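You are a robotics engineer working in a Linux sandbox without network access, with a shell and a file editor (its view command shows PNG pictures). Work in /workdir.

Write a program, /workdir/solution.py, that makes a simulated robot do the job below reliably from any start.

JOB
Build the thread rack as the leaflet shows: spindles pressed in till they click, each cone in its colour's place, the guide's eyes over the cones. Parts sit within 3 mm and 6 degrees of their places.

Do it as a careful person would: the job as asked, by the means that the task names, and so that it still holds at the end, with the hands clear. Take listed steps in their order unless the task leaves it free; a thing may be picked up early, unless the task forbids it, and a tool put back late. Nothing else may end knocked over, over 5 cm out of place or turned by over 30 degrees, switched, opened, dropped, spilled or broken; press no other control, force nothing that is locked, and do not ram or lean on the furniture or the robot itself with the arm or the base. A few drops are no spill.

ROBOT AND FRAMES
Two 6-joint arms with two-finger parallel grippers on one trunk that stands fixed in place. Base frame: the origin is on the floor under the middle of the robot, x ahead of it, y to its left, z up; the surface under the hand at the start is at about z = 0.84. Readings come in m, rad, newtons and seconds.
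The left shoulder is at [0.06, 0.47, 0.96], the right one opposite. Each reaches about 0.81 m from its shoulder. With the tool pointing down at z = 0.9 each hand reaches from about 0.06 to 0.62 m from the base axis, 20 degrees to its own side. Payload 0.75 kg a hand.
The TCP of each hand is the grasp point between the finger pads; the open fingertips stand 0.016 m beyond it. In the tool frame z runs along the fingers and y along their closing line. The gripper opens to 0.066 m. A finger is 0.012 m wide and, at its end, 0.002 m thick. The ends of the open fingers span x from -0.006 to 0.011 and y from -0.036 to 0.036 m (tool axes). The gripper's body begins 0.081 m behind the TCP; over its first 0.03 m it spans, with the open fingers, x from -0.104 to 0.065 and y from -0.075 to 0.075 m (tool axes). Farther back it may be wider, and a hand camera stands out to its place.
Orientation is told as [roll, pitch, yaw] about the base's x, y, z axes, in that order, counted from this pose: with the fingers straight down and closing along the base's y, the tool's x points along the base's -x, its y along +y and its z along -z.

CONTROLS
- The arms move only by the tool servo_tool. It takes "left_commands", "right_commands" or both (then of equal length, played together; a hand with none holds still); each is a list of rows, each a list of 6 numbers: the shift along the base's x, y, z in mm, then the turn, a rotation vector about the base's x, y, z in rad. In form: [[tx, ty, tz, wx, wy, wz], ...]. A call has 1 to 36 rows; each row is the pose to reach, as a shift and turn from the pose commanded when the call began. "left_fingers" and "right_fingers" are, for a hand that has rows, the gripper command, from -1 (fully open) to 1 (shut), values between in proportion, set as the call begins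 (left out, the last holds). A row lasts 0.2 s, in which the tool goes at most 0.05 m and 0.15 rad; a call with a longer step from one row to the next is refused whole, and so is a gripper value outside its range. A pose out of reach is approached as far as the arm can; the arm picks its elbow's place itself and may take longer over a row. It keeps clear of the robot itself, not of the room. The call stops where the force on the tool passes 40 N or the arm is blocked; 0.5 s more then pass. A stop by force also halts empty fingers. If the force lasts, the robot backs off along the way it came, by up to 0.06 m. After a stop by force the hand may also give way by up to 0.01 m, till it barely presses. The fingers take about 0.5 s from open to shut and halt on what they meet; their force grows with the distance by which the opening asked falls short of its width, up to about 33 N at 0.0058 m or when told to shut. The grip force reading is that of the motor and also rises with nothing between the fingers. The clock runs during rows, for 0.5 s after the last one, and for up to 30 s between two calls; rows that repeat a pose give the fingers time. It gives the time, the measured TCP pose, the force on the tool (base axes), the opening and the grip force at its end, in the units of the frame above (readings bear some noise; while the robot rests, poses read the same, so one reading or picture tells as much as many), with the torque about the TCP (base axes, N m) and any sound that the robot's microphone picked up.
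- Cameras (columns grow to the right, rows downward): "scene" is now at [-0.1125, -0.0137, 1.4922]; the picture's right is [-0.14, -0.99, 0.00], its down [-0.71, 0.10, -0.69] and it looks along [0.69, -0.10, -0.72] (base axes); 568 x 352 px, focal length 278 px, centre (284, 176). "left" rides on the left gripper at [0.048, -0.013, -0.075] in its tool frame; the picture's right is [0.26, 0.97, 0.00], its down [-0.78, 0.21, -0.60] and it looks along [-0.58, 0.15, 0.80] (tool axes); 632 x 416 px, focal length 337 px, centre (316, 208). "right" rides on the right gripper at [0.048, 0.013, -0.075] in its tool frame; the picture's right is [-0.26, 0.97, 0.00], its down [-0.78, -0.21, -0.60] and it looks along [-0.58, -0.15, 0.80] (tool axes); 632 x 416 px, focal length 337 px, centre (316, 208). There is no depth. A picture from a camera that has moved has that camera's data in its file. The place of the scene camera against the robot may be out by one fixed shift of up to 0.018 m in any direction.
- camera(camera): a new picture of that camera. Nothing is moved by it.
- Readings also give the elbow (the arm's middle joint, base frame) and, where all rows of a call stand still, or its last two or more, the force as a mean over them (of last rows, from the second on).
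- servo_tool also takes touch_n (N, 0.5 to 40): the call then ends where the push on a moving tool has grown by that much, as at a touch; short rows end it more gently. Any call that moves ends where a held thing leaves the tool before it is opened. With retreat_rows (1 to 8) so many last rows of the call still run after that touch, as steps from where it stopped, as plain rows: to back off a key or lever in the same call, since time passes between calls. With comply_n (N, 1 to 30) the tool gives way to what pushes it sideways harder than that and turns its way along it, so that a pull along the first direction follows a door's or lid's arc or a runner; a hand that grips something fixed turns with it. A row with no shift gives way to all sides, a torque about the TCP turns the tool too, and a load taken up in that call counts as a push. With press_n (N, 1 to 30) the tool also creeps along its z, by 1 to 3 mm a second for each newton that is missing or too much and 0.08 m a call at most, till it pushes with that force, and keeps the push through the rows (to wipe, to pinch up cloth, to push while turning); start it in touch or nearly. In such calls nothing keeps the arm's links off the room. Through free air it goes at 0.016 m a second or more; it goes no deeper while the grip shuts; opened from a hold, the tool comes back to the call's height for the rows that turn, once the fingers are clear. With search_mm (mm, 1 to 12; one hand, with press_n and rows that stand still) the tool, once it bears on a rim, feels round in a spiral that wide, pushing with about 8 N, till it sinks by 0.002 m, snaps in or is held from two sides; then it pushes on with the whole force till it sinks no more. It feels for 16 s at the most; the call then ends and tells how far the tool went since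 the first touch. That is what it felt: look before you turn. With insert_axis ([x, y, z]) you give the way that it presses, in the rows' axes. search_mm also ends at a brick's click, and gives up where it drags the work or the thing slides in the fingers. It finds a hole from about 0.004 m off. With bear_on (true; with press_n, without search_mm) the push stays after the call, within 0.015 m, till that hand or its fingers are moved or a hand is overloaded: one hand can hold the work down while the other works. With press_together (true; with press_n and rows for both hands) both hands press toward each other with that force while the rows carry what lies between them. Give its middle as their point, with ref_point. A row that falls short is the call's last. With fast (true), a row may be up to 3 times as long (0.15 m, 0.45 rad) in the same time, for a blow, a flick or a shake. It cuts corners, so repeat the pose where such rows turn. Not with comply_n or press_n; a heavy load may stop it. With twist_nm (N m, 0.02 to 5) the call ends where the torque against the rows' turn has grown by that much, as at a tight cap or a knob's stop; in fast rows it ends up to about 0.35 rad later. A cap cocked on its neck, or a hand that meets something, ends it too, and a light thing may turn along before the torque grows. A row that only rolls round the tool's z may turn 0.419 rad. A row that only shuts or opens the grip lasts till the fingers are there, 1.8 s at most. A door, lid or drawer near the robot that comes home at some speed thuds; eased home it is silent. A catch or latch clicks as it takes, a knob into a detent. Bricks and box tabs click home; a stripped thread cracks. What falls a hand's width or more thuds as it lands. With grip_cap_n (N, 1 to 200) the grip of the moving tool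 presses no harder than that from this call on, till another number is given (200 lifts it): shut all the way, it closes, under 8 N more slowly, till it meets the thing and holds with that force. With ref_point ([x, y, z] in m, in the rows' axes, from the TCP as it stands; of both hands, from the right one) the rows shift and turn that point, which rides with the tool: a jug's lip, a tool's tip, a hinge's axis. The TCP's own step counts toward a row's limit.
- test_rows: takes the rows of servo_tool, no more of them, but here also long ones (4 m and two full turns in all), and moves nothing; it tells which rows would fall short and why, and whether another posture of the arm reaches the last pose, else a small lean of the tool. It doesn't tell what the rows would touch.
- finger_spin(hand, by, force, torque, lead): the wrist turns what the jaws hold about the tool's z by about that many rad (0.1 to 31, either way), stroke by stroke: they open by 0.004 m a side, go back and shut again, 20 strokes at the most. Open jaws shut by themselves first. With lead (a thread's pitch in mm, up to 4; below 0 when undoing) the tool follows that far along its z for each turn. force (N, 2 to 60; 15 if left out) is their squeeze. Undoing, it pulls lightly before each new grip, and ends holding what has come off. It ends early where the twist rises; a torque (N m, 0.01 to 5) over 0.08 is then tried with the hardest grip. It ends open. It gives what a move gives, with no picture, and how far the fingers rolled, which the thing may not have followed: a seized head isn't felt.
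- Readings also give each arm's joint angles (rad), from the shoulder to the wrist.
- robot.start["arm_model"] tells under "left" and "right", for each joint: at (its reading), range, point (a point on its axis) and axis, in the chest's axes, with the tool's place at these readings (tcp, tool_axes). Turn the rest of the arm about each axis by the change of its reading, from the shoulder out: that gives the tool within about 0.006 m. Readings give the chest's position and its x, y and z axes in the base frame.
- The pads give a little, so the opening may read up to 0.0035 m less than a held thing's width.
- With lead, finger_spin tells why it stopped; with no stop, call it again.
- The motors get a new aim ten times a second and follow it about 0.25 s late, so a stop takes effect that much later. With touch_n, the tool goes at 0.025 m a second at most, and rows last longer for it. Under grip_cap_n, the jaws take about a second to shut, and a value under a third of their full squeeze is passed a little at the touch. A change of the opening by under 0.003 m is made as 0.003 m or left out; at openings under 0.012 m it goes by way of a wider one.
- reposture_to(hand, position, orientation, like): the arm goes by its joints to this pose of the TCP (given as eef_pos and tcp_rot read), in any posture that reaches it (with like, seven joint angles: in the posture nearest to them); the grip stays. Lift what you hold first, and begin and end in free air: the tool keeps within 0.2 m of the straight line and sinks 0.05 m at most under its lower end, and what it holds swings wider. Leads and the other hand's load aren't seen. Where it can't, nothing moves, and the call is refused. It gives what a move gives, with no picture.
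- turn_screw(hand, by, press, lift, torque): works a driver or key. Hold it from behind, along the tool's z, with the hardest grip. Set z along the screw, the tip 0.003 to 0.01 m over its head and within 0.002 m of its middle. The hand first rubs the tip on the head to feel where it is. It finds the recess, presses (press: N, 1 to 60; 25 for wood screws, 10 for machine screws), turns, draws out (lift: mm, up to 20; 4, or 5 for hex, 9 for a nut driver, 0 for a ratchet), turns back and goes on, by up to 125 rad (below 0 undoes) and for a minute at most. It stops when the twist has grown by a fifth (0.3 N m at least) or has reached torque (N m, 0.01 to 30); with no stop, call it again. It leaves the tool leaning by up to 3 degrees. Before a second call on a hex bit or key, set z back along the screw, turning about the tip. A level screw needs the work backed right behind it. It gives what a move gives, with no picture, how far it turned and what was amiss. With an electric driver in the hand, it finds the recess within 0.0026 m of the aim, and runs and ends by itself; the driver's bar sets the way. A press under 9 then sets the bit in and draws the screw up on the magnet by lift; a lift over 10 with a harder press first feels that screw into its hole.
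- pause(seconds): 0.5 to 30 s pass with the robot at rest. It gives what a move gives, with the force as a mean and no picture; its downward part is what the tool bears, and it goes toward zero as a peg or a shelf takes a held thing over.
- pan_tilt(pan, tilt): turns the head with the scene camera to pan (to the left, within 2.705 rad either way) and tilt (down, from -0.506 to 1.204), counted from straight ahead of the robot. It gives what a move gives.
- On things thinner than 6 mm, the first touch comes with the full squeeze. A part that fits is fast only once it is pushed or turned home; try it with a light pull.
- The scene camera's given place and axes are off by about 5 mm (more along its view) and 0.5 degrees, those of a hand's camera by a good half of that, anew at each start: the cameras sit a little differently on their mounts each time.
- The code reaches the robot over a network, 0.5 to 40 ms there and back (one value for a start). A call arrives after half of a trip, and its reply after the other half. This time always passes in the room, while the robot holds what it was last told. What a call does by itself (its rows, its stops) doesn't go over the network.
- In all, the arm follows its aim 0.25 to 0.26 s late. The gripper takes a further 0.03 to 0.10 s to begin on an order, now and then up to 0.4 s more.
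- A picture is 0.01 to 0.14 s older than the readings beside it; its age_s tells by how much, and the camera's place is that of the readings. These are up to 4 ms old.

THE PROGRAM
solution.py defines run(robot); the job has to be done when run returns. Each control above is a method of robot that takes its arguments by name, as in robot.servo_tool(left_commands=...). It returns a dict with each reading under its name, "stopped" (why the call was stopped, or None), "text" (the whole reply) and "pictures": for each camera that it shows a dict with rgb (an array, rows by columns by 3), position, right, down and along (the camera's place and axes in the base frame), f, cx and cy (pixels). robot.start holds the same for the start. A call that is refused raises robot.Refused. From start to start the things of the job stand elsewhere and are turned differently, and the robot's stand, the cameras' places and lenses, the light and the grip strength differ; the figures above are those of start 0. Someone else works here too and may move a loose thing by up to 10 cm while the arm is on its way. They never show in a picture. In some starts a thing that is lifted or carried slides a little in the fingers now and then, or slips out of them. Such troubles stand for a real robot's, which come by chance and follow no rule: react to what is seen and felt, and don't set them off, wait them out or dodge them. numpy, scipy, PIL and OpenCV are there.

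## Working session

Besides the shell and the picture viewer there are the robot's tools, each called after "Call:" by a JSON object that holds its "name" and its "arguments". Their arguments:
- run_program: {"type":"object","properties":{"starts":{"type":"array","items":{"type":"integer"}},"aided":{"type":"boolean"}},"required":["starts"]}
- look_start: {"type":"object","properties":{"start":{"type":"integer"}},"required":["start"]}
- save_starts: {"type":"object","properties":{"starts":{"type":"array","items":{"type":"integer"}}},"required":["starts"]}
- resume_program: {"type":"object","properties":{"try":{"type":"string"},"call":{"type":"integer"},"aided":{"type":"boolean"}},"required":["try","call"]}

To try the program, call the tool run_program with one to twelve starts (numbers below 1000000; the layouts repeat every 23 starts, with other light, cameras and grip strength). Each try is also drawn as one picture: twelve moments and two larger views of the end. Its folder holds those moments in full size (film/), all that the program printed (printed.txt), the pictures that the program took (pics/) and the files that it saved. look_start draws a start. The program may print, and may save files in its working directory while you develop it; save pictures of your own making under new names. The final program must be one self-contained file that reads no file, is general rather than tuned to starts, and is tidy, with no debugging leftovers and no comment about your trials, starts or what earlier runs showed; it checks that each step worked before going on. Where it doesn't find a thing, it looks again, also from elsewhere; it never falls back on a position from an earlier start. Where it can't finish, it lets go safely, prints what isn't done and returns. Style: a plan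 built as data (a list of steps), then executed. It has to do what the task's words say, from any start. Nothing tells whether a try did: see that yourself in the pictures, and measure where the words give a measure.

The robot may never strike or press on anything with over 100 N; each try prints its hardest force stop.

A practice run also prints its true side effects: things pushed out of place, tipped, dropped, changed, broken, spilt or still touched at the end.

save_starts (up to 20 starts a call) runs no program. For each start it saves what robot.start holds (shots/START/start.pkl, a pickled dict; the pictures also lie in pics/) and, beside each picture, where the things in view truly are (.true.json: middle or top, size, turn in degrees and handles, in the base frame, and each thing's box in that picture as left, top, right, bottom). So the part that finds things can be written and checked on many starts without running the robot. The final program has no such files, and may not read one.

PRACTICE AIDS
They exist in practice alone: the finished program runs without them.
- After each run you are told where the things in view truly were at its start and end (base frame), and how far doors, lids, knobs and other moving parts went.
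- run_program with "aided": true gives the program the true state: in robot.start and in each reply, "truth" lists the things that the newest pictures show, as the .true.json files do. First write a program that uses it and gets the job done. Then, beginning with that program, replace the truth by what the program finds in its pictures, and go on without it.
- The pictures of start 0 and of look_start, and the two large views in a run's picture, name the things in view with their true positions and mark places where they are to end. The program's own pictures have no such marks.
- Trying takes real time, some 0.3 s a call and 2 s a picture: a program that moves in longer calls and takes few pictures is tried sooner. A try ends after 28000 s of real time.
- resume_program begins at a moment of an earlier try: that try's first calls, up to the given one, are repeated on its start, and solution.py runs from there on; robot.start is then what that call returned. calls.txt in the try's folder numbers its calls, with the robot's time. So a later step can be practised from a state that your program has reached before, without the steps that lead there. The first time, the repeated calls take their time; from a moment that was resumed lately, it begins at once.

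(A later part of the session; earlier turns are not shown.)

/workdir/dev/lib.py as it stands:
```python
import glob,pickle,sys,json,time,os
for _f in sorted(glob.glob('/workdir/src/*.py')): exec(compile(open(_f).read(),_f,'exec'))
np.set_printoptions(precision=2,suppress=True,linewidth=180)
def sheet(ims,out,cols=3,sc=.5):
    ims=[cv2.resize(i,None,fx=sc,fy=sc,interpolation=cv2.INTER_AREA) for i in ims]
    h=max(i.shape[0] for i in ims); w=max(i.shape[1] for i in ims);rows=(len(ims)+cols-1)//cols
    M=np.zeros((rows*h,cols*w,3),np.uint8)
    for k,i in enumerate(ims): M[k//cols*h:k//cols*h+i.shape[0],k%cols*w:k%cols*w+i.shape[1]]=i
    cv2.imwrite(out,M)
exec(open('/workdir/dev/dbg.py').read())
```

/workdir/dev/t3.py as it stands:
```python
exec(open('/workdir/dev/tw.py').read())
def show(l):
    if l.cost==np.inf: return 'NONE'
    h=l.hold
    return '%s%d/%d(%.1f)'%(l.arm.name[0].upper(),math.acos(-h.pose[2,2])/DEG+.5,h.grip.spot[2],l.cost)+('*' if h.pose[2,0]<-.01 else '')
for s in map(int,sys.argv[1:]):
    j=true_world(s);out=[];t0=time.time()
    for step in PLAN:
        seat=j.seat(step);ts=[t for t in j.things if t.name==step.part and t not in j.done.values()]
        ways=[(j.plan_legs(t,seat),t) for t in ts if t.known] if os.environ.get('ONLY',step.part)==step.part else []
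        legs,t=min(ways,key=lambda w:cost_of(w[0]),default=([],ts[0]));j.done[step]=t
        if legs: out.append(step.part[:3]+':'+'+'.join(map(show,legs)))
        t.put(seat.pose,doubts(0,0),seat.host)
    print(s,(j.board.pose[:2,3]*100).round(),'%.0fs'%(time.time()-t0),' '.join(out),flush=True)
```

```bash
cd /workdir/dev && export OMP_NUM_THREADS=1 OPENBLAS_NUM_THREADS=1 && cat tw.py | head -30; (python3 t3.py 0 1 2 3 4 5 6 7 8 9 10 11 > /tmp/t3a.txt 2>&1 & python3 t3.py 12 13 14 15 16 17 18 19 20 21 22 > /tmp/t3b.txt 2>&1; wait); cat /tmp/t3a.txt /tmp/t3b.txt
```

```text
exec(open('/workdir/dev/lib.py').read())
class R: pass
BC={k:c for c,ks in {(.46,-.09):(0,5,6,9,10,15,16,18,21,22),(.46,-.04):(1,11),(.46,-.14):(13,17),(.46,-.19):(12,19),(.51,-.14):(2,),(.51,-.04):(3,7,8,14,20),(.51,.01):(4,)}.items() for k in ks}
def true_world(s):
    r=R();r.start=st=pickle.load(open(f'/workdir/shots/{s}/start.pkl','rb'));T={}
    for f in glob.glob(f'/workdir/shots/{s}/pics/*.true.json'):
        for x in json.load(open(f))['things']: T[x['name'],tuple(x['centre'])]=x
    by=lambda n:[x for x in T.values() if x['name']==n]
    j=Job(r);b=BC[s%23];j.board.put(pose((b[0],b[1],BOARD_TOP)),doubts(0,0))
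    for stand,part,place in zip(j.stands,j.spindles+[j.mast],STAND_PLACES+[MAST_BLOCK_PLACE]):
        stand.put(j.board.pose@at(*place),doubts(0,0),j.board);part.put(stand.pose,doubts(0,0),stand);part.depth=stand.shape.height
    j.furniture[1:]=[(TABLE_TOP,j.board.pose),(LEAFLET,j.board.pose@at(315,-17,-11))]
    j.base.put(j.board.pose@at(65,0),doubts(0,0))
    g=(by('thread guide')+[dict(yaw=-90,centre=[b[0]-.086,b[1]])])[0];R_=rot(Z,(g['yaw']+90)*DEG);j.guide.put(pose(np.r_[g['centre'][:2],BOARD_TOP]+R_@[.031,0,0],R_),doubts(0,0))
    for ts,n in((j.pads,'cone pad'),(j.holders,'cone holder'),(list(j.cones.values()),'cone of thread')):
        xs=by(n)
        if len(xs)<3: print('missing',n,s)
        for t,x in zip(ts,xs):
            R_=rot(Z,(x['yaw']+float(os.environ.get('YAW',0)))*DEG)@rot(Y,x['tilt']*DEG) if x['tilt']>45 else np.eye(3)
            t.put(j.resting(t.shape,R_,np.array(x['centre']))[0],doubts(0,0))
    for a in j.arms: a.q=np.r_[PARKED*[a.side,1,1],0,1,0]
    return j
0 [46. -9.] 21s spi:R45/36(1.0) spi:R45/36(1.0) spi:L40/36(1.1) pad:L25/5(0.6)+R20/5(1.4) pad:L25/5(0.7)+R25/5(1.7) pad:L30/5(3.2) hol:R36/21(1.4) hol:R18/21(1.7) hol:R36/21(3.5) red:R50/62(1.1) yel:R65/62(3.8) blu:R50/62(1.0) mas:L70/90(1.1)+R70/170(1.2) gui:R50/13(1.5)
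1 [46. -4.] 77s spi:R45/36(1.1) spi:L45/36(1.0) spi:L40/36(1.0) pad:L25/5(0.7)+R25/5(1.7) pad:L45/5(2.8) pad:L35/5(1.2) hol:R48/21(2.0) hol:R30/21(1.3) hol:R30/21(1.3) red:R50/62(1.1) yel:R50/62(1.0) blu:R50/62(1.0) mas:L95/185(5.2) gui:R65/16(5.3)*
2 [ 51. -14.] 10s spi:R40/36(1.0) spi:R45/36(1.0) spi:L45/36(2.0) pad:R35/5(2.6) pad:R35/5(3.4) pad:L45/5(3.0) hol:R36/21(1.4) hol:R30/21(1.3) hol:R18/21(1.5) red:R45/62(1.2) yel:R50/62(1.0) blu:R50/62(1.0) mas:L70/90(1.1)+R70/185(1.3) gui:R50/13(1.6)
3 [51. -4.] 77s spi:R45/36(1.6) spi:L45/36(1.5) spi:L40/36(1.1) pad:L25/5(0.7)+R35/5(2.4) pad:L45/5(5.4) pad:L35/5(1.3) hol:R48/21(3.5) hol:R36/21(1.5) hol:R18/21(3.2) red:R60/62(1.5) yel:R50/62(1.0) blu:R50/62(1.0) mas:L70/90(1.1)+R80/185(1.7) gui:R45/13(1.0)+L35/2(1.2)+R80/16(4.0)
4 [51.  1.] 25s spi:L50/54(3.7) spi:L45/36(1.0) spi:L40/36(1.0) pad:L35/5(2.4)+R25/5(2.9) pad:L40/5(2.4) pad:L35/5(1.3) hol:L42/21(1.9) hol:R48/21(2.1) hol:R30/21(3.6) red:R65/62(4.2) yel:R50/62(1.1) blu:R50/62(1.1) mas:L85/170(3.1) gui:R35/2(1.2)+L90/16(5.2)
5 [46. -9.] 22s spi:R45/36(1.0) spi:R45/36(1.0) spi:L40/36(1.1) pad:L25/5(0.7)+R20/5(1.4) pad:L25/5(0.8)+R25/5(1.7) pad:L30/5(2.1) hol:R36/21(1.4) hol:R30/21(1.3) hol:R24/21(1.5) red:R50/62(1.1) yel:R50/62(1.0) blu:R50/62(1.0) mas:L70/90(1.1)+R70/170(1.2) gui:R50/13(1.5)
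6 [46. -9.] 18s spi:R45/36(1.0) spi:R45/36(1.0) spi:L40/36(1.1) pad:R35/5(2.6) pad:L25/5(0.8)+R25/5(1.7) pad:NONE hol:R36/21(1.3) hol:R30/21(1.2) hol:R18/21(1.9) red:R50/62(1.1) yel:R65/62(3.7) blu:R50/62(0.9) mas:L70/90(1.1)+R70/170(1.2) gui:R50/13(1.5)
7 [51. -4.] 71s spi:R45/36(1.6) spi:L45/36(1.5) spi:L40/36(1.1) pad:L25/5(0.6)+R35/5(2.5) pad:L45/5(5.0) pad:L35/5(3.1) hol:R48/21(4.3) hol:R36/21(1.5) hol:R36/21(2.9) red:R60/62(1.5) yel:R50/62(1.0) blu:R50/62(1.0) mas:L70/90(1.1)+R80/185(1.7) gui:R45/13(1.0)+L35/2(1.2)+R80/16(4.0)
8 [51. -4.] 66s spi:R45/36(1.6) spi:L45/36(1.5) spi:L40/36(1.1) pad:L25/5(0.6)+R35/5(2.4) pad:L45/5(5.4) pad:L50/5(5.6) hol:L42/21(2.6) hol:R36/21(1.5) hol:R18/21(2.0) red:R60/62(1.5) yel:R50/62(1.0) blu:R70/62(1.6) mas:L70/90(1.1)+R80/185(1.7) gui:R45/13(1.0)+L35/2(1.2)+R80/16(4.0)
9 [46. -9.] 19s spi:R45/36(1.0) spi:R45/36(1.0) spi:L40/36(1.1) pad:L25/5(0.9)+R20/5(1.4) pad:L50/5(5.8) pad:L35/5(3.8) hol:R36/21(1.4) hol:R24/21(1.5) hol:R30/21(1.2) red:R50/62(1.0) yel:R50/62(0.9) blu:R50/62(2.8) mas:L70/90(1.1)+R70/170(1.2) gui:R50/13(1.5)
10 [46. -9.] 22s spi:R45/36(1.0) spi:R45/36(1.0) spi:L40/36(1.1) pad:R40/5(4.4) pad:L25/5(0.7)+R35/5(2.8) pad:L35/5(1.7) hol:R36/21(1.4) hol:R30/21(1.3) hol:R24/21(1.4) red:R50/62(1.1) yel:R65/62(3.9)* blu:R50/62(1.0) mas:L70/90(1.1)+R70/170(1.2) gui:R50/13(1.5)
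11 [46. -4.] 69s spi:R45/36(1.1) spi:L45/36(1.0) spi:L40/36(1.0) pad:L25/5(0.6)+R25/5(1.7) pad:L45/5(2.8) pad:L25/5(1.5) hol:R42/21(2.2) hol:R30/21(1.4) hol:R18/21(1.4) red:R50/62(1.1) yel:R50/62(1.0) blu:R50/62(1.0) mas:L95/185(5.2) gui:R65/16(5.3)*
12 [ 46. -19.] 10s spi:R45/36(0.9) spi:R45/36(0.9) spi:R40/36(1.1) pad:R20/5(1.8) pad:R45/5(3.3) pad:L50/5(6.0) hol:R30/21(1.1) hol:R30/21(1.2) hol:R6/21(1.4) red:R50/62(1.0) yel:R50/62(0.9) blu:R50/62(1.2) mas:L70/90(1.2)+R70/170(1.2) gui:R45/13(1.4)
13 [ 46. -14.] 13s spi:R45/36(0.9) spi:R45/36(1.0) spi:L40/36(1.3) pad:R40/5(5.4) pad:L25/5(0.6)+R35/5(1.8) pad:L40/5(2.1) hol:R30/21(1.1) hol:R30/21(1.2) hol:R30/21(1.2) red:R50/62(1.1) yel:R60/62(3.1) blu:R50/62(0.9) mas:L70/90(1.1)+R70/170(1.2) gui:R45/13(1.3)
14 [51. -4.] 74s spi:R45/36(1.6) spi:L45/36(1.5) spi:L40/36(1.1) pad:L25/5(0.6)+R35/5(2.4) pad:L45/5(5.1) pad:L35/5(1.2) hol:L48/21(2.3) hol:R36/21(1.4) hol:R30/21(1.3) red:R60/62(1.4) yel:R50/62(1.0) blu:R50/62(1.0) mas:L70/90(1.1)+R80/185(1.7) gui:R45/13(1.0)+L35/2(1.2)+R80/16(4.0)
15 [46. -9.] 22s spi:R45/36(1.0) spi:R45/36(1.0) spi:L40/36(1.1) pad:R40/5(3.7) pad:L50/5(7.5) pad:L35/5(1.5) hol:R36/21(1.4) hol:R18/21(1.8) hol:R6/21(1.5) red:R50/62(1.1) yel:R50/62(1.0) blu:R50/62(1.0) mas:L70/90(1.1)+R70/170(1.2) gui:R50/13(1.5)
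16 [46. -9.] 24s spi:R40/36(1.1) spi:R45/36(1.0) spi:L40/36(1.1) pad:L25/5(0.7)+R20/5(1.4) pad:L25/5(0.8)+R25/5(1.7) pad:L45/5(3.1) hol:R36/21(1.4) hol:R30/21(1.3) hol:R12/21(1.5) red:R50/62(1.1) yel:R50/62(1.0) blu:R60/62(3.6)* mas:L70/90(1.1)+R70/170(1.2) gui:R50/13(1.5)
17 [ 46. -14.] 22s spi:R40/36(1.0) spi:R45/36(1.0) spi:L40/36(1.3) pad:L25/5(0.9)+R35/5(1.4) pad:L25/5(0.9)+R15/5(1.5) pad:L45/5(7.4)* hol:R30/21(1.1) hol:R24/21(1.4) hol:R6/21(1.4) red:R50/62(1.1) yel:R65/62(3.6) blu:R50/62(0.9) mas:L70/90(1.1)+R70/170(1.2) gui:R45/13(1.4)
18 [46. -9.] 19s spi:R45/36(1.0) spi:R45/36(1.0) spi:L40/36(1.1) pad:R40/5(3.1) pad:L25/5(0.8)+R25/5(1.7) pad:L30/5(2.9) hol:R36/21(1.4) hol:R30/21(1.3) hol:R0/21(1.6) red:R50/62(1.1) yel:R50/62(1.0) blu:R50/62(0.9) mas:L70/90(1.1)+R70/170(1.2) gui:R50/13(1.5)
19 [ 46. -19.] 15s spi:R45/36(0.9) spi:R45/36(0.9) spi:R40/36(1.1) pad:L25/5(0.6)+R35/5(1.2) pad:L25/5(0.8)+R15/5(1.6) pad:L50/5(7.6)* hol:R30/21(1.1) hol:R30/21(1.3) hol:R6/21(1.3) red:R50/62(1.0) yel:R50/62(0.9) blu:R50/62(0.9) mas:L70/90(1.2)+R70/170(1.2) gui:R45/13(1.4)
20 [51. -4.] 69s spi:R45/36(1.6) spi:L45/36(1.5) spi:L40/36(1.1) pad:L25/5(0.6)+R35/5(2.4) pad:L45/5(5.4) pad:NONE hol:R48/21(3.4) hol:R36/21(1.5) hol:R36/21(2.7) red:R60/62(1.5) yel:R50/62(1.0) blu:R70/62(1.6) mas:L70/90(1.1)+R80/185(1.7) gui:R45/13(1.0)+L35/2(1.2)+R80/16(4.0)
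21 [46. -9.] 22s spi:R45/36(1.0) spi:R45/36(1.0) spi:L40/36(1.1) pad:L25/5(0.6)+R20/5(1.4) pad:L25/5(0.8)+R25/5(1.7) pad:L35/5(1.2) hol:R36/21(1.4) hol:R30/21(1.2) hol:R6/21(1.6) red:R50/62(1.1) yel:R50/62(1.0) blu:R75/62(2.1) mas:L70/90(1.1)+R70/170(1.2) gui:R50/13(1.5)
22 [46. -9.] 21s spi:R45/36(1.0) spi:R45/36(1.0) spi:L40/36(1.1) pad:L25/5(0.6)+R20/5(1.4) pad:L25/5(0.8)+R25/5(1.7) pad:L35/5(1.3) hol:R36/21(1.4) hol:R30/21(1.3) hol:R30/21(2.1) red:R50/62(1.1) yel:R70/62(3.7) blu:R50/62(0.9) mas:L70/90(1.1)+R70/170(1.2) gui:R50/13(1.5)
```

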